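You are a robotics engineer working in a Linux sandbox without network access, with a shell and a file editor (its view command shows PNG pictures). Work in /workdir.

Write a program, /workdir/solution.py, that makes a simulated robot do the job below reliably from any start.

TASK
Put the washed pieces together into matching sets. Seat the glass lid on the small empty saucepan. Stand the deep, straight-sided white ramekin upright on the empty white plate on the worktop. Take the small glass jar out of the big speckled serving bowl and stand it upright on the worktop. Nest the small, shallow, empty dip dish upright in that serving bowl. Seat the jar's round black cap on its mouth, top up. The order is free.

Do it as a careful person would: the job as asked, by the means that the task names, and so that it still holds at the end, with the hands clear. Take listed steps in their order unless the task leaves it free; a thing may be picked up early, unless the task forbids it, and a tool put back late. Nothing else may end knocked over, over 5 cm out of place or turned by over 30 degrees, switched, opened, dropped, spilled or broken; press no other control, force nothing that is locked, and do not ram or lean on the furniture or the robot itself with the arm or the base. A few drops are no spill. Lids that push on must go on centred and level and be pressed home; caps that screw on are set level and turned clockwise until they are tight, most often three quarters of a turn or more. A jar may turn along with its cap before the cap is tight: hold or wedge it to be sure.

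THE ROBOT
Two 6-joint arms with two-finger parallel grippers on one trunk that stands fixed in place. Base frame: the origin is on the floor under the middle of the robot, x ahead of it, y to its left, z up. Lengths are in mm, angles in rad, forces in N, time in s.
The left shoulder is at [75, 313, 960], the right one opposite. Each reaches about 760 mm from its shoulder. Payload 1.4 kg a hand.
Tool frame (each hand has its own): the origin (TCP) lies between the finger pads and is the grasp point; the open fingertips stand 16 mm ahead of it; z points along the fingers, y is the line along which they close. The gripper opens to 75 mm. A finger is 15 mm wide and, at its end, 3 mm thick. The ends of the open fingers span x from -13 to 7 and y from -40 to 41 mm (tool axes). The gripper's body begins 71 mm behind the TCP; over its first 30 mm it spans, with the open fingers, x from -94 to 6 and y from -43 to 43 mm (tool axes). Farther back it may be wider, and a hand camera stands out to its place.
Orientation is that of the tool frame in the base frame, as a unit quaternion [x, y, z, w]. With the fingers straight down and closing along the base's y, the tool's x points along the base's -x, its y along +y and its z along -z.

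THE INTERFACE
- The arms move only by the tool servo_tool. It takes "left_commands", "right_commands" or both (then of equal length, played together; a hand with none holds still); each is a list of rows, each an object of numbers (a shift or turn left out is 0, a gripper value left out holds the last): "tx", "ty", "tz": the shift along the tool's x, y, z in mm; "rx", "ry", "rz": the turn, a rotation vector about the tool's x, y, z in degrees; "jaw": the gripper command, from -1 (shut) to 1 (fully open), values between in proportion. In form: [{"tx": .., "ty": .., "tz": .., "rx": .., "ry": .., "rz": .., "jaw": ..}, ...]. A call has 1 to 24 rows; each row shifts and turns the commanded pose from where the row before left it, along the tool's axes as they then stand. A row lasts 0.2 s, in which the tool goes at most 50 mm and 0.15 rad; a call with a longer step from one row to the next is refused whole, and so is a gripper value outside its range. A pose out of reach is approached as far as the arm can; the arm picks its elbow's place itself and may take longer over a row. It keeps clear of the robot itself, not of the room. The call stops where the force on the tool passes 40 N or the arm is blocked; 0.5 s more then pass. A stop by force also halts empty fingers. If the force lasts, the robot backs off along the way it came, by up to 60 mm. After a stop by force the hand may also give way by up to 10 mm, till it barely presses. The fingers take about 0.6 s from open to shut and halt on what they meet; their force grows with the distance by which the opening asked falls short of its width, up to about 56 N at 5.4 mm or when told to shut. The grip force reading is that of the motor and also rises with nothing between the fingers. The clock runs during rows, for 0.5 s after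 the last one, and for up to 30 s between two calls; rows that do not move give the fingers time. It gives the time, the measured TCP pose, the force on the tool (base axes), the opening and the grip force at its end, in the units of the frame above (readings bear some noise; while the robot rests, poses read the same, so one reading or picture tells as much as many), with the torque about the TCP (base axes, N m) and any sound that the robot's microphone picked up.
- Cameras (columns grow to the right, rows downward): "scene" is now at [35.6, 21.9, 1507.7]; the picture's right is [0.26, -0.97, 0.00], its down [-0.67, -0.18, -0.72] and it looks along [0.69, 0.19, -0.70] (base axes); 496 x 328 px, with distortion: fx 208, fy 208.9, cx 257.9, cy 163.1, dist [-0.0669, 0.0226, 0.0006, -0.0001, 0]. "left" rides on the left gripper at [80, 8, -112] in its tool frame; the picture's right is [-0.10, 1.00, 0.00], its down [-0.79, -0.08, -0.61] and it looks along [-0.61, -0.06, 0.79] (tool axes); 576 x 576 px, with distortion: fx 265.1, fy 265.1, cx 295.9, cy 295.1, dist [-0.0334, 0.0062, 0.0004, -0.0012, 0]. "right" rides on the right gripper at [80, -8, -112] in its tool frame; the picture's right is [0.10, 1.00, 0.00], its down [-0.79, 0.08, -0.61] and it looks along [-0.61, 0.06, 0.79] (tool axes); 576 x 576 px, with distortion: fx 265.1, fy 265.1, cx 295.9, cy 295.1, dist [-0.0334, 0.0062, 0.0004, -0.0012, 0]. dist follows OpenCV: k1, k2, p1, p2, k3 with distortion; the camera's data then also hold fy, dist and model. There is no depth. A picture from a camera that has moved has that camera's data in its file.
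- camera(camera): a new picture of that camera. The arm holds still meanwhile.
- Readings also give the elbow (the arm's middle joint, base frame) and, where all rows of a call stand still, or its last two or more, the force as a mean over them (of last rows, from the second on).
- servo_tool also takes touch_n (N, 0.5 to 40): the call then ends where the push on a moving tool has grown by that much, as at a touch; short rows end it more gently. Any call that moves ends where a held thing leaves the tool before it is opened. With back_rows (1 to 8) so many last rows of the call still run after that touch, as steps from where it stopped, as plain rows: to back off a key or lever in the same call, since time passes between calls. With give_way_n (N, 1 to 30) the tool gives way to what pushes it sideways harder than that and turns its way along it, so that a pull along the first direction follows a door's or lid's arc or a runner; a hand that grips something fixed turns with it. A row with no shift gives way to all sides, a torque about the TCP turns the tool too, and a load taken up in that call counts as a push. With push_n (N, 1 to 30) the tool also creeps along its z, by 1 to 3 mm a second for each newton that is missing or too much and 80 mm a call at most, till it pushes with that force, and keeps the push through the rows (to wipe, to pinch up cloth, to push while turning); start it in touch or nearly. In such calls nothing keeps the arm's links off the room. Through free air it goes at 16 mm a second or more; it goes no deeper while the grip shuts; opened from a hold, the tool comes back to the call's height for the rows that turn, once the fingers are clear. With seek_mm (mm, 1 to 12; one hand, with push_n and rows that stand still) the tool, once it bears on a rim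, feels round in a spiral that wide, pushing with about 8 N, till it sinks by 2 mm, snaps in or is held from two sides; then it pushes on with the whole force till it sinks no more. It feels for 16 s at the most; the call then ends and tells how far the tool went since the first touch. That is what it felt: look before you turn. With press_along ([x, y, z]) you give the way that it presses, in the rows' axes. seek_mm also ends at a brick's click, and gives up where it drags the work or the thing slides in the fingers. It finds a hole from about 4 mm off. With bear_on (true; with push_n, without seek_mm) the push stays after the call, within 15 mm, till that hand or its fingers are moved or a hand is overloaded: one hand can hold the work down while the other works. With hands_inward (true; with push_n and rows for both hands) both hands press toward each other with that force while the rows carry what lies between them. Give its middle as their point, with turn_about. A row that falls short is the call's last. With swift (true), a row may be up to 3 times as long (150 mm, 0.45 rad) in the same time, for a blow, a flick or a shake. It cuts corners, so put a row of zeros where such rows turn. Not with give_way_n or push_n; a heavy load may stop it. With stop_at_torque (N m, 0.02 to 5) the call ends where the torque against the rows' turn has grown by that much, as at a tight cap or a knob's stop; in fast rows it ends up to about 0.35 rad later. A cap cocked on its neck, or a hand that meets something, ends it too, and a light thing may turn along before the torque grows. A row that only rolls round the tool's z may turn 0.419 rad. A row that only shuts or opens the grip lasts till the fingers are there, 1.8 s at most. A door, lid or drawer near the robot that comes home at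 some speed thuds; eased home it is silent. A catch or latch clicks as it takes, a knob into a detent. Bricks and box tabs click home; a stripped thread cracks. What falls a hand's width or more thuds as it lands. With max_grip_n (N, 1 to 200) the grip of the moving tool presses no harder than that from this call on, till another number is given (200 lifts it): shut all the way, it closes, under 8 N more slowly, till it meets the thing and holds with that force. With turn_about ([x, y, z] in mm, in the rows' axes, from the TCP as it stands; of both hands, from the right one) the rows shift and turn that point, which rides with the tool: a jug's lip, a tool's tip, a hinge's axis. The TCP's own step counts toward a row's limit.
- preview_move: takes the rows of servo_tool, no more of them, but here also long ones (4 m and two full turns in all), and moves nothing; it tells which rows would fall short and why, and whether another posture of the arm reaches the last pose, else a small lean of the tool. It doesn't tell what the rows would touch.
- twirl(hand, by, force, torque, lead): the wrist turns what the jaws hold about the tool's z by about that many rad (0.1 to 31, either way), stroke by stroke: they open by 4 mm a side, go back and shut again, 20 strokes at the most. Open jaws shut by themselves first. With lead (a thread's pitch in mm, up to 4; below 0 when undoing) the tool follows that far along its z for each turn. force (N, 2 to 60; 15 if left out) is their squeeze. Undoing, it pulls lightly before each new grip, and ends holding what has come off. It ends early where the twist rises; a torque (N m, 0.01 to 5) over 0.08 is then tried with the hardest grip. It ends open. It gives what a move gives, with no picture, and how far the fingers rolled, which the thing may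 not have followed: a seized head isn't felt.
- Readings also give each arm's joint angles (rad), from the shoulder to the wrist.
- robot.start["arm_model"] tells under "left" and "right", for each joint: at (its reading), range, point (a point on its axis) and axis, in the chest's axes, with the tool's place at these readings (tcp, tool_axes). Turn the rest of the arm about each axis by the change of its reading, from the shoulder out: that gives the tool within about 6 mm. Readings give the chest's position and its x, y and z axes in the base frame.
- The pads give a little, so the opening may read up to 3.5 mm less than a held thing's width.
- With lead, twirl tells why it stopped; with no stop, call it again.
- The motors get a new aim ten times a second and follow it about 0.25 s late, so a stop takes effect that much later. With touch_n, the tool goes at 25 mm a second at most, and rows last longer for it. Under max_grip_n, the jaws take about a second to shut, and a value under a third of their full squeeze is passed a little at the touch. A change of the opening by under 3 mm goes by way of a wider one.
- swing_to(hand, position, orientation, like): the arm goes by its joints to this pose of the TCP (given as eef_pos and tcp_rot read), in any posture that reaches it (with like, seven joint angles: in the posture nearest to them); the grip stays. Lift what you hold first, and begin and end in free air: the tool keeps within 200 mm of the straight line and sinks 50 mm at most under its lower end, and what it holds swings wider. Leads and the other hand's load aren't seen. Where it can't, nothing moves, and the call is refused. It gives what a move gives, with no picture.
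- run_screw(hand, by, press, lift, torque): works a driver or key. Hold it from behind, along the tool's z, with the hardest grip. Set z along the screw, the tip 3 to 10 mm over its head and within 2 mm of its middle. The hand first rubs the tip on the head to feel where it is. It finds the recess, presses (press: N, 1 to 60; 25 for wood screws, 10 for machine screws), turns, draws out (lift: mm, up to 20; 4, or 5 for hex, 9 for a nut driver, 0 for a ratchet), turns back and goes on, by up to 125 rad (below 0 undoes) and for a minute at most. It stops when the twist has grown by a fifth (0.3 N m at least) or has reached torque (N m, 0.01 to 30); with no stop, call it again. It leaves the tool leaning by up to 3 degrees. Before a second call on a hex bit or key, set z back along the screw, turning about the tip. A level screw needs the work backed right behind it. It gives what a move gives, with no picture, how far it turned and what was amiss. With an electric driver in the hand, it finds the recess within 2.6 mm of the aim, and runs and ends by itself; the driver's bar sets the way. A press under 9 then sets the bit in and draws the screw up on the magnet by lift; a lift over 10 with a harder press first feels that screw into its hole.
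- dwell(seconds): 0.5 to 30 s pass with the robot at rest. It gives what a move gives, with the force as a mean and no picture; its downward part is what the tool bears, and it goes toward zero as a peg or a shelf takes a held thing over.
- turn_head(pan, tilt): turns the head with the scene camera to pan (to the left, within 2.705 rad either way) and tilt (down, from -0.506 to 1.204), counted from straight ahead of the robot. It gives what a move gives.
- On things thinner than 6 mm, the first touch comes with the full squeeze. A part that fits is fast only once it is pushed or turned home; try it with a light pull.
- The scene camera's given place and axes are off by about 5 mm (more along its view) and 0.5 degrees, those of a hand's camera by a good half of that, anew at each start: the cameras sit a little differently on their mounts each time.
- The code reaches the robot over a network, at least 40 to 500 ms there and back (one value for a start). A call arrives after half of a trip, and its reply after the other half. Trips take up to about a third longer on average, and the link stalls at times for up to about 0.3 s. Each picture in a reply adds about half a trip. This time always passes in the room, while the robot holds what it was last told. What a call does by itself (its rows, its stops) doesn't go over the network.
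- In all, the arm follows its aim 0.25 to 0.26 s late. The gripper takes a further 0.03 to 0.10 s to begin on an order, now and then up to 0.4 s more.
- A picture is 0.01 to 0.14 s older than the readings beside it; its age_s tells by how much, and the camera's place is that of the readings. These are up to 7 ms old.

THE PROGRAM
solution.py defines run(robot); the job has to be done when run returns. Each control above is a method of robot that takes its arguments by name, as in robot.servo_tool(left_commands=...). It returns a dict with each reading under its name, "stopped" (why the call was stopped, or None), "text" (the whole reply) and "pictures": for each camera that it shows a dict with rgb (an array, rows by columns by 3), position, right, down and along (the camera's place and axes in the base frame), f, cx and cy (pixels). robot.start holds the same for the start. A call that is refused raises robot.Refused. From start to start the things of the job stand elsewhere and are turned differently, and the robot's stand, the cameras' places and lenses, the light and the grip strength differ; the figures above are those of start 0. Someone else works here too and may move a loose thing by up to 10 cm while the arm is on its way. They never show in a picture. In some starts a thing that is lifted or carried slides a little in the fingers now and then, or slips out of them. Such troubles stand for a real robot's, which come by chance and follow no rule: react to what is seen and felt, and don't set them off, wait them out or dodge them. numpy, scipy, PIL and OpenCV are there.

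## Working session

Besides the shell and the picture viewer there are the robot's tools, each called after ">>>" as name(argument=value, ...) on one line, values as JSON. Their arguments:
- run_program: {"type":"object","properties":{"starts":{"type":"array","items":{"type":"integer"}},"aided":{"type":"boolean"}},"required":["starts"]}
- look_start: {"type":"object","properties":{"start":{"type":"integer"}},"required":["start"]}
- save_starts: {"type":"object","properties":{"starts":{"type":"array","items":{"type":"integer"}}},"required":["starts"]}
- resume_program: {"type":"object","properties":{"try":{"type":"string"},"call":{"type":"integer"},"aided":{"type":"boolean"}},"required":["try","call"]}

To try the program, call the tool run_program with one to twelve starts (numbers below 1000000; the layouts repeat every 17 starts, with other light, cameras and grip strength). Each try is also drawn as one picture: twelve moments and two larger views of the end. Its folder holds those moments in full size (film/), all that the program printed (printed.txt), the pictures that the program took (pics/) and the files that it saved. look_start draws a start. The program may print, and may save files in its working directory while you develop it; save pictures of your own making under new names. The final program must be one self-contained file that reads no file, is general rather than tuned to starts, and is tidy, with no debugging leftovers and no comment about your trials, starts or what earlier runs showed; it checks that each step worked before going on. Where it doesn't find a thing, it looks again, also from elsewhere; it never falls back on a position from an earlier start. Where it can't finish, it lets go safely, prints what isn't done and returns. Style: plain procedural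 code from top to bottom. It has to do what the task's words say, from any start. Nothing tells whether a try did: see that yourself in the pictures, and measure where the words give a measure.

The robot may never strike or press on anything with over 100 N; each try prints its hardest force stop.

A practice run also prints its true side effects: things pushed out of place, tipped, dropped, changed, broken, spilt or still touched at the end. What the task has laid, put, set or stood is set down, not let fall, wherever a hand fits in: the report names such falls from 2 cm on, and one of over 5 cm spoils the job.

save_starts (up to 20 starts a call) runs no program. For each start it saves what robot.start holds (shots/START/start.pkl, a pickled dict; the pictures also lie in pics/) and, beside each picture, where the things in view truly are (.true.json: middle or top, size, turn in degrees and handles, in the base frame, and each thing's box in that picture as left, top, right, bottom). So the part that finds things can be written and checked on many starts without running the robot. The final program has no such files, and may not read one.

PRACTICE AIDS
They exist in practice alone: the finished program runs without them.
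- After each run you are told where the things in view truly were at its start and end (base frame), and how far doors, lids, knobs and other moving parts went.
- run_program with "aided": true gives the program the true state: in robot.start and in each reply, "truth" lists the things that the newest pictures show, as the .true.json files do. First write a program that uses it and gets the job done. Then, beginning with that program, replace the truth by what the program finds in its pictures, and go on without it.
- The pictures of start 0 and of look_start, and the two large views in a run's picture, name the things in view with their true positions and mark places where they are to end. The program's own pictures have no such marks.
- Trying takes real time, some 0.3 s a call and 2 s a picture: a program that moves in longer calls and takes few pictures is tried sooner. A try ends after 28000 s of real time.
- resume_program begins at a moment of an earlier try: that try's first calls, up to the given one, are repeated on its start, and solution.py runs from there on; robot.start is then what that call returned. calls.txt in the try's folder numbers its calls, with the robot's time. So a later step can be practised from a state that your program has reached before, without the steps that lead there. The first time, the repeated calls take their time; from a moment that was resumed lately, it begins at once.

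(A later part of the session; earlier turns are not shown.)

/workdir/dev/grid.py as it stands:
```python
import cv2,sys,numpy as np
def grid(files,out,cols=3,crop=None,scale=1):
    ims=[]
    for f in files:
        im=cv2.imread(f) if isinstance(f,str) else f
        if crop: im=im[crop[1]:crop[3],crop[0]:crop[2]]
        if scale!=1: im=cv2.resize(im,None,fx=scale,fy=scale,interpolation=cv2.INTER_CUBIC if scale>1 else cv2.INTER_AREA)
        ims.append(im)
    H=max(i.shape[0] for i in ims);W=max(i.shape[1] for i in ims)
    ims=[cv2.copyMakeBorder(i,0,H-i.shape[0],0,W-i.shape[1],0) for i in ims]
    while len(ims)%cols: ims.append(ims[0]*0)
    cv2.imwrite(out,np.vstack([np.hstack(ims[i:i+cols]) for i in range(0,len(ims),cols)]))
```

```bash
cd /workdir/dev; cat p3.py
```

```text
# ---------------------------------------------------------------- room for the hand

def along_line(corners, gap=5):
    corners = np.array(corners, float)
    run = np.r_[0, np.cumsum(norm(np.diff(corners, axis=0), axis=1))]
    steps = np.linspace(0, run[-1], int(run[-1] / gap) + 2)
    return np.stack([np.interp(steps, run, column) for column in corners.T], 1)


def hand_balls(hand, opening, load=None, grip=None):
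    """Balls (x, y, z, radius, 1 where they may come close to the work) that cover the hand and its load."""
    x, z = along_line(PAD).T
    thickness = np.interp(-z, [-8, 15, 53], [2.7, 6.3, 23])
    balls = [np.c_[x, side * (opening / 2 + out * thickness), z, 0 * z, z > -20]
             for side in (-1, 1) for out in (0, 1)]
    camera = (87, 8.7 * SIDE[hand], -121)
    body = [(-94, -43, -71), (6, -43, -71), (6, 43, -71), (6, 43, -101), (6, -43, -101), (6, -43, -71),
            (6, 43, -71), (-94, 43, -71)]
    for points, radius in ((along_line(body, 8), 0), (along_line([(-15, 0, -122), camera]), 8), ([camera], 19)):
        balls.append(np.c_[points, np.tile((radius, 0), (len(points), 1))])
    if load:
        shape = shapes[load]
        points = np.vstack([ring(r, z, 24) for r, z in zip(shape['r'][1:6], shape['z'][1:6])])
        balls.append(np.c_[carry_points(grip, points), np.tile((0, 1), (len(points), 1))])
    return np.vstack(balls)


def obstacles(*without):
    return {name: inv(thing_pose(name)) for name, thing in things.items()
            if not thing['hand'] and name not in without}


def clearance(tool, balls, standing, work=()):
    """The least gap from the balls to the standing things and the worktop. The work may be touched."""
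    points, radius, free = carry_points(tool, balls[:, :3]), balls[:, 3], 100 * balls[:, 4]
    above, before = points[:, 2] - TOP, worktop['front'] - 10 - points[:, 0]
    gaps = [np.maximum(above, before) - radius + free * ('worktop' in work)]
    for name, back in standing.items():
        if norm(carry_points(back, tool[:3, 3])[:2]) < shapes[name]['radius'] + 220:
            gaps.append(distance(shapes[name], carry_points(back, points)) - radius + free * (name in work))
    return np.min(gaps)


# ---------------------------------------------------------------- moving

def joints_for(hand, tool):
    """The joint angles that bring the tool to a true pose, and the span that this needs."""
    joints, span = inverse(hand, tool @ inv(offset((hand, 'tool')) @ offset((hand, 'flex'))))
    return joints - belief['mean'][SLOT[hand, 'joints']], span


def raised(hand, tool, lift, longest=509):
    """A pose lifted, and drawn toward the shoulder as far as the arm's length asks for."""
    tool = frame((0, 0, lift)) @ tool
    for _ in range(4):
        joints, span = joints_for(hand, tool)
        if span < longest + .3:
            break
        tool = frame(1.1 * (longest - span) * np.array([np.cos(joints[0]), np.sin(joints[0]), 0])) @ tool
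    return tool


def between(start, end, count):
    """Poses on the straight way from one pose to another, without the first."""
    change = twist(inv(start) @ end)
    return [start @ frame(share * change[:3], share * change[3:]) for share in np.arange(1, count + 1) / count]


def joint_path(hand, poses):
    return [np.clip(joints_for(hand, pose)[0], LOWEST, HIGHEST) for pose in poses]


def send(robot, hand, aims, pace, opening=None, rest=1):
    """Plays a list of commanded joint angles in calls that start and end softly."""
    arm = arms[hand]
    aims = np.array([arm['aim'], *aims])
    poses = [forward(hand, aim) for aim in aims]
    steps = [twist(inv(a) @ b) for a, b in zip(poses, poses[1:])]
    run = np.r_[0, np.cumsum([max(norm(step[:3]) / pace, norm(step[3:]) / .11) + 1e-6 for step in steps])]
    calls = int(np.ceil(run[-1] / 20))
    eased = np.cumsum(np.convolve(np.ones(int(np.ceil(run[-1] / calls))), np.ones(3)))
    for call in range(calls):
        marks = (call + np.r_[0, eased] / eased[-1]) * run[-1] / calls
        path = np.stack([np.interp(marks, run, column) for column in aims.T], 1)
        poses = [forward(hand, aim) for aim in path]
        steps = [twist(inv(a) @ b) for a, b in zip(poses, poses[1:])] + [np.zeros(6)] * rest
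        rows = [dict(zip(('tx', 'ty', 'tz', 'rx', 'ry', 'rz'), map(float, [*step[:3], *np.degrees(step[3:])])))
                for step in steps]
        if opening is not None:
            rows[0]['jaw'] = float(np.clip(opening / 37.5 - 1, -1, 1))
        reply = robot.servo_tool(**{hand + '_commands': rows})
        read(reply)
        arm['aim'] = path[-1]
        if reply['stopped'] or 'out of reach' in reply['text']:
            arm.update(aim=arm['joints'].copy(), way=np.zeros(6), sag=np.zeros(6))
            raise Setback(f"the {hand} arm stopped: {reply['stopped'] or 'out of reach'}", None)


def bearing(hand, joints, weight):
    """What has to be commanded beyond the joint angles to bear a weight."""
    heights = [forward(hand, joints + change)[2, 3] for change in 1e-3 * np.eye(6)]
    return weight * GIVE * 1e3 * (heights - forward(hand, joints)[2, 3])


def follow(robot, hand, path, pace=30, opening=None):
    """Moves through joint angles. A joint that turns round is first commanded across its friction and play."""
    arm = arms[hand]
    aim, motor, link = arm['aim'], arm['joints'], arm['joints'] + arm['slack']
    aims = []
    for goal in path:
        moving = abs(goal - link) > .0012
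        way = np.where(moving, np.sign(goal - link), arm['way'])
        load = bearing(hand, goal, WEIGHTS[held_by(hand)])
        aim = aim + FRICTION * (way - arm['way']) + load - arm['sag']
        aims.append(aim)
        step = moving * (goal + PLAY * way - motor)
        aim, motor, link = aim + step, motor + step, np.where(moving, goal, link)
        arm.update(way=way, sag=load)
        aims.append(aim)
    arm['due'] = motor
    send(robot, hand, aims, pace, opening)


def go_straight(robot, hand, goal, pace=10, opening=None):
    start = tool_pose(hand)
    poses = between(start, goal, 1 + int(norm((goal - start)[:3, 3]) / 15))
    follow(robot, hand, joint_path(hand, poses), pace, opening)


def miss(hand, goal):
    """How far the tool is from a pose: sideways and in height."""
    error = (tool_pose(hand) - goal)[:3, 3]
    return norm(error[:2]), abs(error[2])


def settle(robot, hand, goal, sideways=1.5, height=2.5):
    for _ in range(4):
        if np.all(np.less(miss(hand, goal), (sideways, height))):
            break
        go_straight(robot, hand, goal)


def travel(robot, hand, goal, opening=None):
    """Goes up, across and down to a pose, no higher than it takes to pass all things."""
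    start, load, standing = tool_pose(hand), held_by(hand), obstacles()
    balls = hand_balls(hand, max(arms[hand]['opening'], opening or 0), load, load and inv(start) @ thing_pose(load))
    margin = 18 if arms[hand]['known'] else 40
    for height in np.arange(min(start[2, 3], goal[2, 3]), TOP + 290, 12):
        up, down = (joint_path(hand, [raised(hand, pose, lift) for lift in
                                      np.linspace(0, max(height - pose[2, 3], 0), 6)]) for pose in (start, goal))
        across = np.linspace(up[-1], down[-1], 16)
        gaps = [clearance(tool_pose(hand, joints=joints), balls, standing) for joints in across]
        if min(gaps) >= margin:
            break
    if height > start[2, 3] + 3:
        follow(robot, hand, up[1:], 16)
    follow(robot, hand, across[1:], 24 if load else 36, opening)
    if height > goal[2, 3] + 3:
        follow(robot, hand, down[-2::-1], 16)


def park_pose(hand):
    return tool_frame((230, 560 * SIDE[hand], 1080), 55 * SIDE[hand], 25)


def park(robot, hand):
    if max(miss(hand, park_pose(hand))) > 40:
        travel(robot, hand, park_pose(hand), 75)


def leave_start(robot, hand):
    """Brings a hand from wherever it starts up and out of the head's view."""
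    start = tool_pose(hand)
    poses = between(start, frame((-20, 0, max(980 - start[2, 3], 0))) @ start, 4)
    poses += between(poses[-1], park_pose(hand), 10)
    follow(robot, hand, joint_path(hand, poses), 36, 75)


# ---------------------------------------------------------------- choosing grasps and places

def holds(name):
    """The ways to hold a piece, as (cost, pose of the tool in the piece's axes)."""
    radius, height, depth, _, _, tilts, lean = PINCHES[name]
    pad = np.insert(along_line(PAD, 1), 1, 0, axis=1)
    found = []
    for tilt in tilts:
        tilted = tool_frame((0, 0, 0), 0, tilt)
        pinch = np.array([-2., 0, 4])
        if depth:
            x, _, z = carry_points(tilted, pad).T
            under = x[z < z.min() + depth + min(depth, 6) * bool(radius)]
            pinch = carry_points(inv(tilted), np.array([(under.min() + under.max()) / 2, 0, z.min() + depth]))
        for side in (-1, 1) if radius else (0,):
            hold = tool_frame((0, side * radius, height), 0, tilt, -side * lean) @ frame(-pinch)
            found.append((((tilt - 25) / 20) ** 2, hold))
    return found


def pose_cost(hand, tool, balls, standing, work):
    """What speaks against working at a pose: a stretched arm, a bent wrist, little room there and above."""
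    joints, span = joints_for(hand, frame((0, 0, 12)) @ tool)
    if span > 510 or np.any(joints < LOWEST + .02) or np.any(joints > HIGHEST - .02):
        return np.inf
    gap = min(clearance(raised(hand, tool, lift), balls, standing, work) for lift in (0, 25, 60))
    if gap < 3:
        return np.inf
    return (max(span - 485, 0) / 10) ** 2 + (max(22 - gap, 0) / 6) ** 2 + 1.5 * (joints[4] ** 2 + joints[5] ** 2)


def best_pose(hand, hold, spots, balls, standing, work, now=None):
    """The cheapest (cost, tool pose, spot) for a hold over all headings and spots, keeping near a present pose."""
    best = (np.inf, None, None)
    facing = np.arctan2(-hold[0, 1], hold[1, 1])
    for penalty, spot in spots:
        x, y = (spot - shoulder(hand))[:2]
        headings = np.arctan2(y, x) + np.radians([0, -15, 15, -30, 30, -45, 45, -65, 65])
        present = None if now is None else np.arctan2(-now[0, 1], now[1, 1])
        for heading in headings if now is None else [present, *headings]:
            tool = frame(spot, (0, 0, heading - facing)) @ hold
            cost = penalty + (3 if now is not None and heading != present else 0)
            if cost < best[0]:
                best = min(best, (cost + pose_cost(hand, tool, balls, standing, work), tool, spot), key=lambda b: b[0])
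    return best


def free_spots(name, near):
    """Clear places on the worktop for a piece, as (cost, place), the best first."""
    places = grid(worktop['front'] + shapes[name]['radius'] + np.arange(30, 200, 15),
                  worktop['right'] + shapes[name]['radius'] + np.arange(40, 640, 15), TOP).reshape(-1, 3)
    gap = np.min([norm((places - place_of(other))[:, :2], axis=1) - shapes[other]['radius'] - shapes[name]['radius']
                  for other in obstacles(name)], axis=0)
    cost = (np.maximum(90 - gap, 0) / 20) ** 2 + near(places)
    return [(cost[i], places[i]) for i in np.argsort(cost)[:3] if gap[i] > 15]


def stretch(hand, places):
    return (np.maximum(norm((places - shoulder(hand))[..., :2], axis=-1) - 430, 0) / 50) ** 2


def goal_spots(name):
    """Where a piece is to end, as (cost, place), and what it will rest on."""
    if name == 'jar':
        def handy(places):
            taken = min(SIDE, key=lambda hand: stretch(hand, place_of('bowl')))
            return stretch(taken, places) + np.min([stretch(hand, places) + stretch(hand, place_of('cap'))
                                                    for hand in SIDE], axis=0)
        return free_spots(name, handy), 'worktop'
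    seat, height, _ = SEATS[name]
    middle = place_of(seat) + (0, 0, height)
    shifts = ring(12, 0, 6) if name in ('ramekin', 'dish') else []
    return [(0, middle)] + [(4, middle + shift) for shift in shifts], seat


def choose_grasp(name, favourite=None):
    """The hand and the hold that serve best both where the piece stands and where it is to go."""
    spots, seat = goal_spots(name)
    opening, standing, others = PINCHES[name][3], obstacles(), obstacles(name)
    options = []
    for hand in SIDE:
        empty = hand_balls(hand, opening)
        for cost, hold in holds(name):
            cost += 2 * (favourite not in (None, hand))
            if cost < min([option[0] for option in options], default=np.inf):
                loaded = hand_balls(hand, opening, name, inv(hold))
                cost += best_pose(hand, hold, spots, loaded, others, (seat, 'worktop'))[0]
            if cost < min([option[0] for option in options], default=np.inf):
                more, tool, _ = best_pose(hand, hold, [(0, place_of(name))], empty, standing, (name, 'worktop'))
                options.append((cost + more, hand, tool))
    cost, hand, tool = min(options, key=lambda option: option[0], default=(np.inf, None, None))
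    if cost == np.inf:
        raise Setback(f'no hand can bring the {name} to its place', None)
    return hand, frame(-place_of(name)) @ tool


# ---------------------------------------------------------------- picking up and setting down

def view_pose(hand, name, like):
    """A pose above a piece from which the hand's camera sees all of it, turned about as a given pose is."""
    top = place_of(name)
    top[2] = max(place_of(one)[2] + shapes[one]['height'] for one in (name, things[name]['on']) if one in things) + 45
    heading, tilt = np.degrees([np.arctan2(-like[0, 1], like[1, 1]), np.arccos(-like[2, 2])])
    return raised(hand, tool_frame(top, heading, min(tilt, 45)) @ frame((0, 0, -45)), 0)


def is_gripped(hand, name):
    least, most = PINCHES[name][4]
    return least < arms[hand]['opening'] < most


def pick_up(robot, name):
    """Takes a piece and lifts it a little. Gives the hand that holds it."""
    hand = None
    for _ in range(3):
        chosen, grasp = choose_grasp(name, hand)
        if chosen == hand:
            break
        if hand:
            park(robot, hand)
        hand = chosen
        travel(robot, hand, view_pose(hand, name, grasp), 75)
        loosen(name, [6, 6, 0, 0, 0, 0])
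        look(robot, hand, name)
    else:
        raise Setback(f'no hand suits the {name}', None)
    _, height, depth, opening, *_ = PINCHES[name]
    above = shapes[name]['height'] - height + (depth or 13) + 10

    def goal(lift=0):
        return raised(hand, frame(place_of(name)) @ grasp, lift, 511)

    travel(robot, hand, goal(above + 12), opening)
    go_straight(robot, hand, goal(above))
    look(robot, hand, name)
    settle(robot, hand, goal(above), 2, 4)
    go_straight(robot, hand, goal())
    if (tool_pose(hand) @ arms[hand]['mount'])[2, 3] > TOP + 10:
        look(robot, hand, name)
    settle(robot, hand, goal(), 2, 2.5)
    before = thing_pose(name)
    send(robot, hand, [arms[hand]['aim']], 10, 0, 2)
    if not is_gripped(hand, name):
        send(robot, hand, [arms[hand]['aim']], 10, opening, 2)
        go_straight(robot, hand, goal(above))
        raise Setback(f'the fingers did not close on the {name}', None)
    grip = inv(tool_pose(hand)) @ before
    pinch = carry_points(grip, np.array([0, 0, height]))
    grip[1, 3] += np.sign(pinch[1]) * PINCHES[name][0] - pinch[1]
    things[name] = {'hand': hand, 'grip': grip, 'on': None}
    forget(name, spread=[2, 1, 2, .06, .04, .04] if PINCHES[name][0] else [1.5, 1, 1.5, .015, .02, .015])
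    go_straight(robot, hand, raised(hand, tool_pose(hand), 35, 511))
    look(robot, hand, name)
    return hand


def level_pose(hand, name, spots, seat, now=None):
    """The tool pose that stands the held piece on one of the spots, as upright as reach and room allow."""
    grip = inv(tool_pose(hand)) @ thing_pose(name)
    balls, standing = hand_balls(hand, PINCHES[name][3], name, grip), obstacles()
    upright = thing_pose(name)
    slant = np.cross((0, 0, 1), upright[:3, 2])
    best = (np.inf, None, None)
    for share in (0, .4, .8):
        hold = frame(turn=(share - 1) * slant) @ frame(-upright[:3, 3]) @ tool_pose(hand)
        hold[2, 3] += share * norm(slant) * shapes[name]['r'][1]
        cost, tool, spot = best_pose(hand, hold, spots, balls, standing, (seat, 'worktop'), now)
        best = min(best, (cost + share * (4 + 150 * norm(slant)), tool, spot), key=lambda option: option[0])
    if best[1] is None:
        raise Setback(f'the {name} cannot be brought to the {seat} as it is held', None)
    return best[1], best[2]


def lower(robot, hand, goal):
    """Lowers the tool to a pose, then leans on lightly until something bears the load."""
    arm = arms[hand]
    go_straight(robot, hand, goal, 4)
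    for _ in range(5):
        height = tool_pose(hand)[2, 3]
        follow(robot, hand, [arm['joints'] + arm['slack'] + bearing(hand, arm['joints'], -1.2)], 4)
        if height - 2.5 < tool_pose(hand)[2, 3] < goal[2, 3] + 3:
            break


def let_go(robot, hand, name, seat):
    """Takes all push and pull off the arm, opens the fingers and draws the hand up and away."""
    arm, place = arms[hand], place_of(name)
    send(robot, hand, [arm['joints']], 6)
    arm.update(way=np.zeros(6), sag=np.zeros(6))
    send(robot, hand, [arm['aim']], 10, PINCHES[name][3], 2)
    place[2] = TOP if seat == 'worktop' else place_of(seat)[2] + SEATS[name][1]
    set_standing(name, place, None if seat == 'worktop' else seat, [3, 3, 3, .04, .04, .002])
    _, height, depth, *_ = PINCHES[name]
    lifts = np.linspace(5, shapes[name]['height'] - height + (depth or 13) + 20, 5)
    follow(robot, hand, joint_path(hand, [raised(hand, tool_pose(hand), lift) for lift in lifts]), 10)


def set_down(robot, hand, name, spots, seat):
    """Carries the held piece over one of the spots on its seat, aligns it by sight and sets it down."""
    both = (name,) if seat == 'worktop' else (name, seat)

    def goal(now):
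        return level_pose(hand, name, spots if seat == 'worktop' else goal_spots(name)[0], seat, now)[0]

    travel(robot, hand, raised(hand, goal(None), 45))
    if seat != 'worktop':
        loosen(seat, [5, 5, 0, 0, 0, 0])
    look(robot, hand, *both)
    within = {'cap': 1, 'lid': 2.5}.get(name, 5)
    for _ in range(4):
        over = raised(hand, goal(tool_pose(hand)), 16, 511)
        go_straight(robot, hand, over)
        settle(robot, hand, over, .8 * within, 7)
        look(robot, hand, *both)
        final = goal(tool_pose(hand))
        if miss(hand, final)[0] < within:
            break
    lower(robot, hand, final)
    look(robot, hand, name)
    let_go(robot, hand, name, seat)
    travel(robot, hand, view_pose(hand, name, tool_pose(hand)), 75)
    look(robot, hand, name)


def is_done(name):
    if name not in things or things[name]['hand']:
        return False
    pose, on = thing_pose(name), things[name]['on']
    if name == 'jar':
        return on is None and pose[2, 2] > .99
    seat, height, room = SEATS[name]
    if on != seat or seat not in things:
        return False
    apart = pose[:3, 3] - place_of(seat)
    return norm(apart[:2]) < room and abs(apart[2] - height) < 5 and pose[2, 2] > .99


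def is_due(name):
    """Whether a piece is still to be moved, and can be now."""
    if name not in things or is_done(name):
        return False
    if name == 'jar':
        return True
    return SEATS[name][0] in things and (name in ('lid', 'ramekin') or is_done('jar'))


def put_aside(robot, hand, name):
    """Sets a held piece down on the nearest clear part of the worktop."""
    spots = free_spots(name, lambda places: stretch(hand, places) + norm(places - place_of(name), axis=1) / 200)
    goal = level_pose(hand, name, spots, 'worktop')[0]
    travel(robot, hand, raised(hand, goal, 30))
    lower(robot, hand, goal)
    let_go(robot, hand, name, 'worktop')


def clear_hands(robot):
    """Sets down what is still held and brings both hands out of the head's view."""
    for hand in SIDE:
        name = held_by(hand)
        if name:
            read(robot.dwell(seconds=.5))
            if is_gripped(hand, name):
                put_aside(robot, hand, name)
            else:
                del things[name]
        park(robot, hand)


def run(robot):
    begin(robot.start)
    for hand in SIDE:
        leave_start(robot, hand)
    tries = dict.fromkeys(('lid', 'ramekin', 'jar', 'dish', 'cap'), 0)
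    while True:
        search_scene(robot)
        name = next((name for name in tries if tries[name] < 3 and is_due(name)), None)
        if name is None:
            break
        tries[name] += 1
        missed = None
        try:
            set_down(robot, pick_up(robot, name), name, *goal_spots(name))
        except Setback as setback:
            why, missed = setback.args
            print(f'Setback with the {name}: {why}.')
        clear_hands(robot)
        things.pop(missed, None)
    undone = [name for name in tries if not is_done(name)]
    print('Not done: ' + ', '.join(undone) + '.' if undone else 'All pieces are in place.')
```

```bash
cd /workdir/dev; cat wrap.py; cat mk.sh; cat lg.sh; cat ex4.py; cat show.py; cat zoom.py; cat t5.py; ls /workdir /workdir/tries 2>/dev/null | head -80
```

```text
# ---- development wrapper
import copy as _copy, pickle as _pickle, traceback as _tb, sys as _sys
_run, _look, _fit, _take, _send = run, look, fit, take_view, send
_LOG, _TXT, _TRUE = [], [], {}
_NAMES = {'small saucepan lid': 'lid', 'small saucepan': 'pan', 'ramekin': 'ramekin', 'side plate': 'plate',
          'green pesto jar': 'jar', 'dip dish': 'dish', 'serving bowl': 'bowl', 'lid': 'cap'}
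def _v(a, n=1): return '[' + ' '.join(f'{x:.{n}f}' for x in a) + ']'
def _where():
    f = _sys._getframe(2); out = []
    while f and f.f_code.co_name != 'run':
        if not f.f_code.co_name.startswith(('_', '<')): out.append(f.f_code.co_name)
        f = f.f_back
    return '/'.join(out[::-1])
class _Proxy:
    def __init__(s, r): s.r = r; s.start = r.start; s.n = 0; s.last = r.start
    def __getattr__(s, k):
        f = getattr(s.r, k)
        if not callable(f) or isinstance(f, type): return f
        def call(**kw):
            rep = f(**kw); s.n += 1
            if 'left_eef_pos' in rep: s.last = rep
            for t in rep.get('truth', []):
                if t['name'] in _NAMES:
                    c = np.array(t['centre'], float); a = np.radians(t['yaw'])
                    if t['name'] == 'small saucepan': c[:2] -= 83 * np.array([np.cos(a), np.sin(a)])
                    _TRUE[_NAMES[t['name']]] = (c, t.get('tilt'), s.n)
            extra = [l for l in rep['text'].split('\n') if any(w in l for w in ('sound', 'heard', 'reach', 'stopp', 'left the', 'slip'))]
            if extra or rep['stopped']: _TXT.append(f"  !! call {s.n} {rep['stopped']} {extra}")
            _LOG.append(dict(call=k, n=s.n, kw=kw, rep={a: b for a, b in rep.items() if a != 'pictures'}))
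            return rep
        return call
def take_view(robot, camera):
    v = _take(robot, camera)
    _LOG[-1].update(picture=dict(v['picture'], rgb=cv2.imencode('.png', v['picture']['rgb'])[1]), camera=camera, where=_where())
    return v
_adopt, _scene = adopt, search_scene
def _entry(): return [l for l in _LOG if 'picture' in l][-1]
def fit(view, wanted=()):
    e = _entry()
    if 'state' not in e or view['camera'] == 'scene': e.update(state=_copy.deepcopy((belief, arms, things, worktop)), wanted=wanted, true=dict(_TRUE), c0=camera_pose(view), fits=[])
    r = _fit(view, wanted); e['result'] = _copy.deepcopy(r); e['fits'].append(r['score']); e['view'] = view
    return r
def adopt(result):
    if _LOG and 'picture' in _LOG[-1] and 'fingers' not in result['support']: _LOG[-1]['result'] = _copy.deepcopy(result)
    _adopt(result)
def _report():
    e = _entry()
    if 'view' not in e: return
    view, r, wanted = e.pop('view'), e['result'], e['wanted']
    d = twist(inv(e['c0']) @ camera_pose(view, r['mean']))
    line = f"L{e['n']} {view['camera'][:2]} {e['where']} d{norm(d[:3]):.0f}/{np.degrees(norm(d[3:])):.1f} " + ' '.join(f"{k[:3]}{'*' * (k in wanted)} {a:.2f}/{b:.0f}" for k, (a, b) in r['support'].items() if k in wanted or not wanted or a < .45)
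    if len(e['fits']) > 1: line += ' gain ' + _v(np.array(e['fits'][1:]) - e['fits'][0], 0) + (' MOVED' if r['score'] != e['fits'][0] else '')
    for k in (wanted or things):
        p = thing_pose(k, r['mean'])
        line += ('\n      ' if not wanted else ' | ') + f"{k} {_v(p[:3, 3])} t{np.degrees(np.arccos(min(p[2, 2], 1))):.1f}"
        if k in _TRUE: line += f" err{_v(carry_points(p, np.array([0, 0, shapes[k]['height'] / 2])) - _TRUE[k][0])} tt{_TRUE[k][1]}" + ('' if _TRUE[k][2] == e['n'] else ' old')
    _TXT.append(line)
def look(robot, hand, *wanted):
    try: return _look(robot, hand, *wanted)
    finally: _report()
def search_scene(robot):
    try: return _scene(robot)
    finally: _report()
_print = print
def print(*a): _TXT.append('  >> ' + ' '.join(map(str, a))); _print(*a)
def send(robot, hand, aims, pace, opening=None, rest=1):
    try: _send(robot, hand, aims, pace, opening, rest)
    finally:
        a = arms[hand]; t = tool_pose(hand); d = (t - tool_pose(hand, joints=a.get('due', a['joints']) + a['slack']))[:3, 3]; r = robot.last
        _TXT.append(f"m{robot.n} t{r['time']:.0f} {hand[0]} {_where()} {_v(t[:3, 3], 0)} short{_v(d)} F{_v(r[hand + '_wrist_force'], 0)} o{a['opening']:.1f}/{r[hand + '_grip_force']:.0f}")
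def run(robot):
    try: _run(_Proxy(robot))
    except BaseException:
        _TXT.append(_tb.format_exc()); print(_tb.format_exc()[-600:])
    finally:
        for e in _LOG: e.pop('view', None)
        open('dev.txt', 'w').write('\n'.join(_TXT) + '\n'); _pickle.dump(_LOG, open('log.pkl', 'wb'))
#!/bin/bash
cd /workdir/dev
if [ "$1" = final ]; then cat p1.py p2.py p3.py > ../solution.py; else cat p1.py p2.py p3.py wrap.py > ../solution.py; fi
python -m py_compile ../solution.py && wc -l ../solution.py
#!/bin/bash
# lg.sh run first last : the log between two call numbers, compact
awk -v a=${2:-0} -v b=${3:-9999} '/^[mL][0-9]/{n=substr($1,2)+0; sc=($2=="sc")} n>=a&&n<=b&&!(sc&&/^ +[a-z]+ \[/)' /workdir/runs/$1/dev.txt | sed -e 's#/follow##; s#go_straight#go#; s#/look##; s#^      #  #' | cut -c1-190


def run(robot):
    start = robot.dwell(seconds=.5); start['pictures'] = {}; T = {}
    for c in ('left', 'right', 'scene'):
        r = robot.camera(camera=c); start['pictures'][c] = r['pictures'][c]; T.update({t['name']: t for t in r['truth']})
    begin(start); search_scene(robot)
    hand = 'right'
    def show(tag, r):
        read(r); T = {t['name']: t for t in robot.camera(camera='scene')['truth'] + robot.camera(camera=hand)['truth']}
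        a, b = T['lid'], T['green pesto jar']; print(tag, a['foot_top_z'], a['centre'][2], _f(b['centre']), 'jar', b['yaw'], b['tilt'], 'rel', (a['yaw'] - b['yaw'] + 35 - 20) % -360 + 20, _f(r['right_wrist_force']), r['right_moment'][2], [l for l in r['text'].split('\n') if 'sound' in l] or '')
    c = np.array(T['green pesto jar']['centre'], float)
    set_standing('jar', (c[0], c[1], 900)); set_standing('cap', (c[0], c[1], 980), 'jar')
    travel(robot, hand, view_pose(hand, 'cap', tool_frame((0, 0, 0), 0, 25)), 75); look(robot, hand, 'cap', 'jar')
    hold = holds('cap')[1][1]
    def goal(l, h): return frame(place_of('cap') + (0, 0, l), (0, 0, np.radians(h))) @ hold
    def press(path, n): follow(robot, hand, [q + bearing(hand, q, -n) for q in joint_path(hand, path)], 10)
    for k in range(7):
        go_straight(robot, hand, goal(25, 40)); loosen('cap', [8, 8, 1, 0, 0, 0]); loosen('jar', [8, 8, 0, 0, 0, 0]); look(robot, hand, 'cap', 'jar'); settle(robot, hand, goal(25, 40), 1, 3)
        go_straight(robot, hand, goal(2, 40)); look(robot, hand, 'cap'); settle(robot, hand, goal(2, 40), 1.5, 2)
        send(robot, hand, [arms[hand]['aim']], 10, 0, 2)
        t = tool_pose(hand); c = place_of('cap')
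        N = 8 if k < 3 else 14
        press([t], N); show('pressed', robot.dwell(seconds=.5))
        q0 = joints_for(hand, t)[0]
        for part in (range(0, 41, 5), range(45, 81, 5)):
            path = joint_path(hand, [frame(c, (0, 0, -np.radians(a))) @ frame(-c) @ t for a in part])
            aims = [q + bearing(hand, q, -N) + FRICTION * np.sign(path[-1] - path[0]) for q in path]
            send(robot, hand, aims, 10)
            show('turned', robot.dwell(seconds=.5))
        send(robot, hand, [arms[hand]['joints']], 15); arms[hand]['way'] = np.zeros(6)
        send(robot, hand, [arms[hand]['aim']], 10, 75, 2)
        go_straight(robot, hand, frame((0, 0, 25)) @ tool_pose(hand))

def _f(a): return ','.join('%.0f' % x for x in a)
from off import *
from load import program
import copy
S=program();S.shapes.update({n:S.make_shape(p) for n,p in S.PROFILES.items()})
def restore(e):
    for t,s in zip((S.belief,S.arms,S.things,S.worktop),copy.deepcopy(e['state'])):t.clear();t.update(s)
    return S.make_view(e['camera'],dict(e['picture'],rgb=cv2.imdecode(e['picture']['rgb'],1)))
def logs(run):return {e['n']:e for e in pickle.load(open(f'/workdir/runs/{run}/log.pkl','rb')) if 'state' in e}
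if __name__=='__main__':
    ims=[];k=1.2;cols=3
    for a in sys.argv[1:]:
        if a.startswith('k='):k=float(a[2:])
        elif a.startswith('c='):cols=int(a[2:])
        elif '_' in a:L=logs(a)
        else:
            e=L[int(a)];v=restore(e);im=draw(S,v,e['result']['mean'],k)[:int(400*k)];cv2.putText(im,a,(5,20),0,.7,(0,255,255),2);ims.append(im)
    grid(ims,'/tmp/a.png',min(cols,len(ims)))
from show import *
ims=[];cols=3;W=620
for a in sys.argv[1:]:
    if a.startswith('c='):cols=int(a[2:])
    elif a.startswith('w='):W=int(a[2:])
    elif '_' in a:L=logs(a)
    elif a.isalpha():name=a
    else:
        e=L[int(a)];v=restore(e);st=S.fit(v,e['wanted'])['mean'];sh=S.shapes[name]
        pts=np.vstack([S.ring(sh['radius'],z) for z in(0,sh['height'])]);px=S.project(v,S.carry_points(S.seen_pose(v,name,st),pts))
        c=(px.min(0)+px.max(0))/2;h=(px.max(0)-px.min(0)).max()/2+14;k=W/(2*h)
        M=np.array([[k,0,-k*(c[0]-h)],[0,k,-k*(c[1]-h*.8)]])
        im=cv2.warpAffine((255*(v['picture']['rgb'][:,:,::-1]/255.)**.75).astype(np.uint8),M,(W,int(W*.8)),flags=cv2.INTER_CUBIC)
        for o in S.outlines(v,st,list(S.things)).values():
            for p in o['pixels']:cv2.circle(im,tuple(np.round((M@np.r_[p,1])*16).astype(int)),18,(0,0,255),-1,cv2.LINE_AA,4)
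        cv2.putText(im,a,(5,20),0,.7,(0,255,255),2);ims.append(im)
grid(ims,'/tmp/a.png',min(cols,len(ims)))
from off import *
from load import program
from lays import layout
S=program()
for s in map(int,sys.argv[1:]):
    d=pickle.load(open(f'../shots/{s}/start.pkl','rb'));S.begin(d);T=layout(s)[0]
    S.worktop.update(front=T['bowl'][0]-630+355,right=T['bowl'][1]+125-245)
    for k,p in T.items():S.set_standing(k,p,'bowl' if k=='jar' else None)
    line=f'{s}:';t0=time.time()
    for name in('lid','ramekin','jar','cap','dish'):
        try:
            h,g=S.choose_grasp(name);spots,seat=S.goal_spots(name)
            b=S.hand_balls(h,S.PINCHES[name][3],name,np.linalg.inv(g))
            c,tool,spot=S.best_pose(h,g,spots,b,S.obstacles(name),(seat,))
            g1=S.clearance(S.frame(S.place_of(name))@g,S.hand_balls(h,S.PINCHES[name][3]),S.obstacles(),(name,'worktop'))
            g2=S.clearance(tool,b,S.obstacles(name),(seat,))
            line+=f" {name[:3]} {h[0]} t{np.degrees(np.arccos(-g[2,2]/np.hypot(g[2,2],g[2,0]))):.0f} l{np.degrees(np.arcsin(g[2,1])):.0f} L{S.joints_for(h,tool)[1]:.0f} g{g1:.0f}/{g2:.0f} c{c:.1f}"+(f' @{spot[0]:.0f},{spot[1]:.0f}' if name=='jar' else '')+' |'
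            S.set_standing(name,spot,None if name=='jar' else seat)
        except S.Setback as e:line+=f' {name} FAIL |'
    print(line,f'{time.time()-t0:.0f}s',flush=True)
/workdir:
__pycache__
dev
lay.py
pics
runs
shots
solution.py
start0
```

```bash
cd /workdir; ls runs; ls shots | tr '\n' ' '; cat dev/lays.py; cat dev/off.py; cat dev/load.py; cat runs/011_start3/calls.txt | tail -20; ./dev/lg.sh 011_start3 125 150
```

```text
002_start11
003_start0
004_start0
005_start15
005_start3
005_start8
006_start14
006_start6
007_start1
007_start15
008_start15
009_start1
009_start15
009_start3
010_start15
011_start0
011_start3
011_start5
011_start8
012_start3
013_start3
014_start3
0 1 10 11 12 13 14 15 16 2 3 4 5 6 7 8 9 import json,pickle,numpy as np
from data import things_of
def layout(s):
    tr=[]
    for c in ['scene','left','right']: tr+=json.load(open(f'/workdir/shots/{s}/pics/000_{c}.true.json'))['things']
    return {k:v[0] for k,v in things_of(tr).items()},{t['name']:t for t in tr}
if __name__=='__main__':
  for s in range(17):
    T,A=layout(s);w=A.get('right worktop',{}).get('centre')
    print(s,' '.join(f"{k}({T[k][0]:.0f},{T[k][1]:.0f})" for k in ['lid','pan','ramekin','plate','cap','dish','bowl'] if k in T),'top',w and w[:2],'hy',A['small saucepan']['yaw'], 'rpan',round(min(np.hypot(T['pan'][0]-60,T['pan'][1]-y) for y in(300,-300))))
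# offline helpers
import pickle,sys,time,numpy as np,cv2
from data import things_of
from grid import grid
np.set_printoptions(precision=1,suppress=True,linewidth=220)
def draw(S,view,state=None,k=1.5,names=None):
    im=(255*(view['picture']['rgb'][:,:,::-1]/255.)**0.75).astype(np.uint8);im=cv2.resize(im,None,fx=k,fy=k,interpolation=cv2.INTER_CUBIC)
    for o in S.outlines(view,S.belief['mean'] if state is None else state,names or list(S.things)).values():
        for v in o['pixels']: cv2.circle(im,tuple(np.round(((v+.5)*k-.5)*16).astype(int)),12,(0,0,255),-1,cv2.LINE_AA,4)
    return im
import types
def program():
    S=types.ModuleType('S');exec(compile(''.join(open(f'/workdir/dev/p{i}.py').read() for i in(1,2,3)),'sol','exec'),S.__dict__);return S
128 299.4 s servo_tool
129 302.8 s servo_tool
130 303.3 s camera
131 306.9 s servo_tool
132 307.4 s camera
133 310.3 s servo_tool
134 312.2 s servo_tool
135 312.7 s camera
136 316.7 s servo_tool
137 319.1 s servo_tool
138 320.9 s servo_tool
139 322.8 s servo_tool
140 323.3 s camera
141 326.3 s servo_tool
142 328.5 s servo_tool
143 331.0 s servo_tool
144 333.1 s servo_tool
145 333.6 s camera
146 338.4 s servo_tool
147 339.0 s camera
m125 t294 r pick_up [445 -109 918] short[0.4 1.1 -0.0] F[-1 -0 2] o49.7/58
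m126 t296 r pick_up/go [446 -109 952] short[1.0 0.1 -0.8] F[-1 -0 -2] o49.7/58
L127 ri pick_up/look d1/0.2 cap* 0.81/47 gain [0] | cap [448.1 -108.2 934.2] t0.7 err[-2.9 0.9 0.4] tt1
m128 t299 r set_down/travel [445 -109 976] short[-0.6 -0.3 0.2] F[0 -1 -2] o49.7/58
m129 t303 r set_down/travel [427 -265 1042] short[-0.1 -0.8 0.9] F[5 1 2] o49.7/58
L130 ri set_down/look d2/0.4 jar* 0.68/151 cap* 0.77/47 gain [2 -0] | cap [428.3 -266.4 1023.3] t0.5 err[-2.6 -2.4 -1.5] tt1 | jar [427.7 -265.0 898.8] t0.6 err[-2.9 -1.2 -1.2] tt0
m131 t307 r set_down/go [425 -266 1013] short[-0.0 -0.4 0.4] F[4 -0 2] o49.7/58
L132 ri set_down/look d1/0.1 jar* 0.68/144 cap* 0.80/47 gain [-0 -1] | cap [427.5 -266.9 995.0] t1.0 err[-2.4 -2.9 -1.7] tt1 | jar [427.6 -265.3 898.9] t0.7 err[-3.0 -1.6 -1.1] tt0
m133 t310 r set_down/go [425 -264 1011] short[-0.2 1.1 -0.9] F[4 -1 2] o49.7/58
m134 t312 r set_down/settle/go [426 -266 1013] short[0.3 -0.2 0.2] F[-1 -1 -2] o49.7/58
L135 ri set_down/look d0/0.2 jar* 0.68/145 cap* 0.78/48 gain [2 0] | cap [427.7 -265.3 995.5] t0.4 err[-2.3 -3.2 -1.3] tt2 | jar [427.7 -265.6 898.9] t0.7 err[-2.9 -1.9 -1.1] tt0
m136 t317 r set_down/lower/go [426 -266 1002] short[0.1 -0.2 5.6] F[3 1 4] o49.7/58
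m137 t319 r set_down/lower [426 -267 1001] short[2.8 -0.5 2.8] F[0 1 4] o49.7/58
m138 t321 r set_down/lower [424 -267 996] short[-0.3 -0.0 -2.5] F[2 1 5] o49.7/58
m139 t323 r set_down/lower [424 -267 996] short[2.1 0.2 3.2] F[0 1 5] o49.7/58
L140 ri set_down/look d1/0.1 cap* 0.80/47 gain [0] | cap [426.3 -267.2 978.7] t0.4 err[-2.7 -3.2 -1.1] tt2
m141 t326 r set_down/let_go [424 -267 996] short[2.3 0.2 3.5] F[-2 -0 -1] o49.7/57
m142 t328 r set_down/let_go [424 -267 996] short[2.3 0.2 3.5] F[-0 0 -1] o74.5/0
m143 t331 r set_down/let_go [424 -267 1027] short[-0.0 -0.0 -0.8] F[-4 -1 -3] o74.5/0
m144 t333 r set_down/travel [406 -269 1078] short[-0.4 0.2 1.0] F[1 -1 -2] o74.5/0
L145 ri set_down/look d1/0.2 cap* 0.76/50 gain [1] | cap [427.9 -266.5 978.7] t1.2 err[-2.9 -3.4 -1.0] tt0
m146 t338 r clear_hands/park/travel [229 -560 1080] short[-1.4 -0.4 -0.1] F[2 -1 0] o74.5/0
L147 sc search_scene/search_scene d1/0.1 bow 0.75/88 pla 0.77/35 pan 0.56/37 lid 0.59/105 jar 0.60/26 cap 0.80/12 ram 0.56/42 dis 0.60/34
  >> All pieces are in place.
```

View /workdir/start0/pics/000_scene.png

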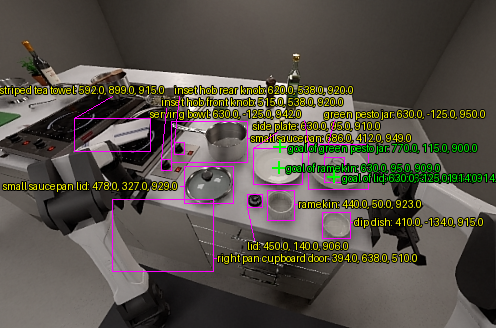

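```bash
cd /workdir/dev; export OMP_NUM_THREADS=1; python lays.py; cat ../runs/014_start3/printed.txt | head -40; ls ../runs/014_start3
```

```text
0 lid(478,327) pan(686,329) ramekin(440,50) plate(630,95) cap(450,140) dish(410,-134) bowl(630,-125) top None hy 90.0 rpan 627
1 lid(470,200) pan(677,199) ramekin(434,-140) plate(630,-5) cap(450,40) dish(433,-298) bowl(630,-225) top None hy 91.0 rpan 626
2 lid(470,300) pan(724,322) ramekin(424,28) plate(630,95) cap(450,140) dish(430,-102) bowl(630,-125) top None hy 99.0 rpan 664
3 lid(431,70) pan(685,55) ramekin(399,-226) plate(630,-155) cap(450,-110) dish(453,-430) bowl(630,-375) top None hy 94.0 rpan 671
4 lid(448,236) pan(697,206) ramekin(420,-93) plate(630,-5) cap(450,40) dish(441,-237) bowl(630,-225) top None hy 88.0 rpan 644
5 lid(371,218) pan(625,192) ramekin(409,-96) plate(580,-5) cap(400,40) dish(397,-290) bowl(580,-225) top None hy 90.0 rpan 575
6 lid(441,286) pan(694,280) ramekin(429,-35) plate(630,45) cap(450,90) dish(398,-254) bowl(630,-175) top None hy 76.0 rpan 634
7 lid(452,242) pan(675,192) ramekin(463,-64) plate(630,-5) cap(450,40) dish(418,-219) bowl(630,-225) top None hy 90.0 rpan 624
8 lid(462,215) pan(684,172) ramekin(422,-121) plate(661,-51) cap(450,-10) dish(460,-290) bowl(630,-275) top None hy 82.0 rpan 637
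9 lid(420,200) pan(625,192) ramekin(415,-53) plate(580,-5) cap(400,40) dish(370,-217) bowl(580,-225) top None hy 90.0 rpan 575
10 lid(471,47) pan(730,28) ramekin(479,-251) plate(680,-205) cap(500,-160) dish(446,-481) bowl(680,-425) top None hy 90.0 rpan 723
11 lid(443,160) pan(675,142) ramekin(411,-100) plate(630,-55) cap(450,-10) dish(390,-261) bowl(630,-275) top None hy 90.0 rpan 635
12 lid(445,197) pan(675,142) ramekin(413,-111) plate(630,-55) cap(450,-10) dish(404,-259) bowl(630,-275) top None hy 90.0 rpan 635
13 lid(449,213) pan(675,192) ramekin(423,-81) plate(630,-5) cap(450,40) dish(424,-294) bowl(630,-225) top None hy 90.0 rpan 624
14 lid(435,179) pan(695,178) ramekin(397,-102) plate(630,-55) cap(450,-10) dish(434,-234) bowl(630,-275) top None hy 90.0 rpan 647
15 lid(453,273) pan(675,242) ramekin(445,-7) plate(630,45) cap(450,90) dish(405,-131) bowl(630,-175) top None hy 90.0 rpan 618
16 lid(471,311) pan(675,242) ramekin(441,-28) plate(630,45) cap(450,90) dish(425,-188) bowl(630,-175) top None hy 90.0 rpan 618
pressed [979.0, 993.0] 986.0 431,-263,943 jar -76.0 0 rel 0.0 -2,0,6 0.03 
turned [979.0, 992.0] 986.0 426,-262,943 jar -102.0 0 rel -14.0 -1,-1,4 0.12 
turned [979.0, 992.0] 986.0 429,-259,943 jar -117.0 0 rel -38.0 -4,-1,4 0.07 
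pressed [979.0, 992.0] 986.0 429,-258,943 jar -117.0 0 rel -38.0 2,-1,9 -0.07 
turned [979.0, 992.0] 986.0 425,-255,943 jar -156.0 0 rel -39.0 1,-1,5 0.05 
turned [979.0, 992.0] 985.0 427,-253,943 jar -178.0 0 rel -57.0 -4,-1,4 0.08 
pressed [979.0, 992.0] 985.0 426,-253,943 jar -178.0 0 rel -57.0 0,-1,9 -0.02 
turned [979.0, 992.0] 985.0 422,-249,943 jar 164.0 0 rel -79.0 -0,0,5 0.14 
turned [978.0, 991.0] 985.0 426,-245,943 jar 141.0 0 rel -95.0 -3,-1,3 0.13 
pressed [978.0, 992.0] 985.0 426,-246,943 jar 141.0 0 rel -95.0 2,1,13 -0.02 
turned [978.0, 992.0] 985.0 425,-247,943 jar 139.0 1 rel -133.0 2,0,11 0.03 
turned [977.0, 991.0] 984.0 425,-247,943 jar 137.0 0 rel -172.0 -3,-1,8 0.09 
pressed [977.0, 991.0] 984.0 425,-247,943 jar 137.0 0 rel -172.0 1,1,13 -0.01 
turned [977.0, 991.0] 984.0 424,-248,943 jar 133.0 1 rel -208.0 1,-1,10 0.09 
turned [977.0, 990.0] 983.0 423,-248,943 jar 127.0 1 rel -242.0 -3,-2,9 0.09 
pressed [977.0, 990.0] 983.0 422,-249,943 jar 127.0 0 rel -242.0 1,0,14 -0.03 
turned [977.0, 990.0] 983.0 415,-247,943 jar 88.0 0 rel -243.0 -1,-1,10 0.06 
turned [977.0, 990.0] 983.0 419,-245,943 jar 50.0 0 rel -244.0 -3,-2,10 0.14 
pressed [977.0, 990.0] 983.0 419,-245,943 jar 50.0 0 rel -244.0 2,-0,14 -0.01 
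turned [977.0, 990.0] 983.0 412,-242,943 jar 11.0 0 rel -245.0 -2,-0,9 0.11 
turned [977.0, 990.0] 983.0 416,-242,943 jar -29.0 0 rel -245.0 -4,-1,8 0.12 
calls.txt
film
film.png
pics
printed.txt
solution.py
```

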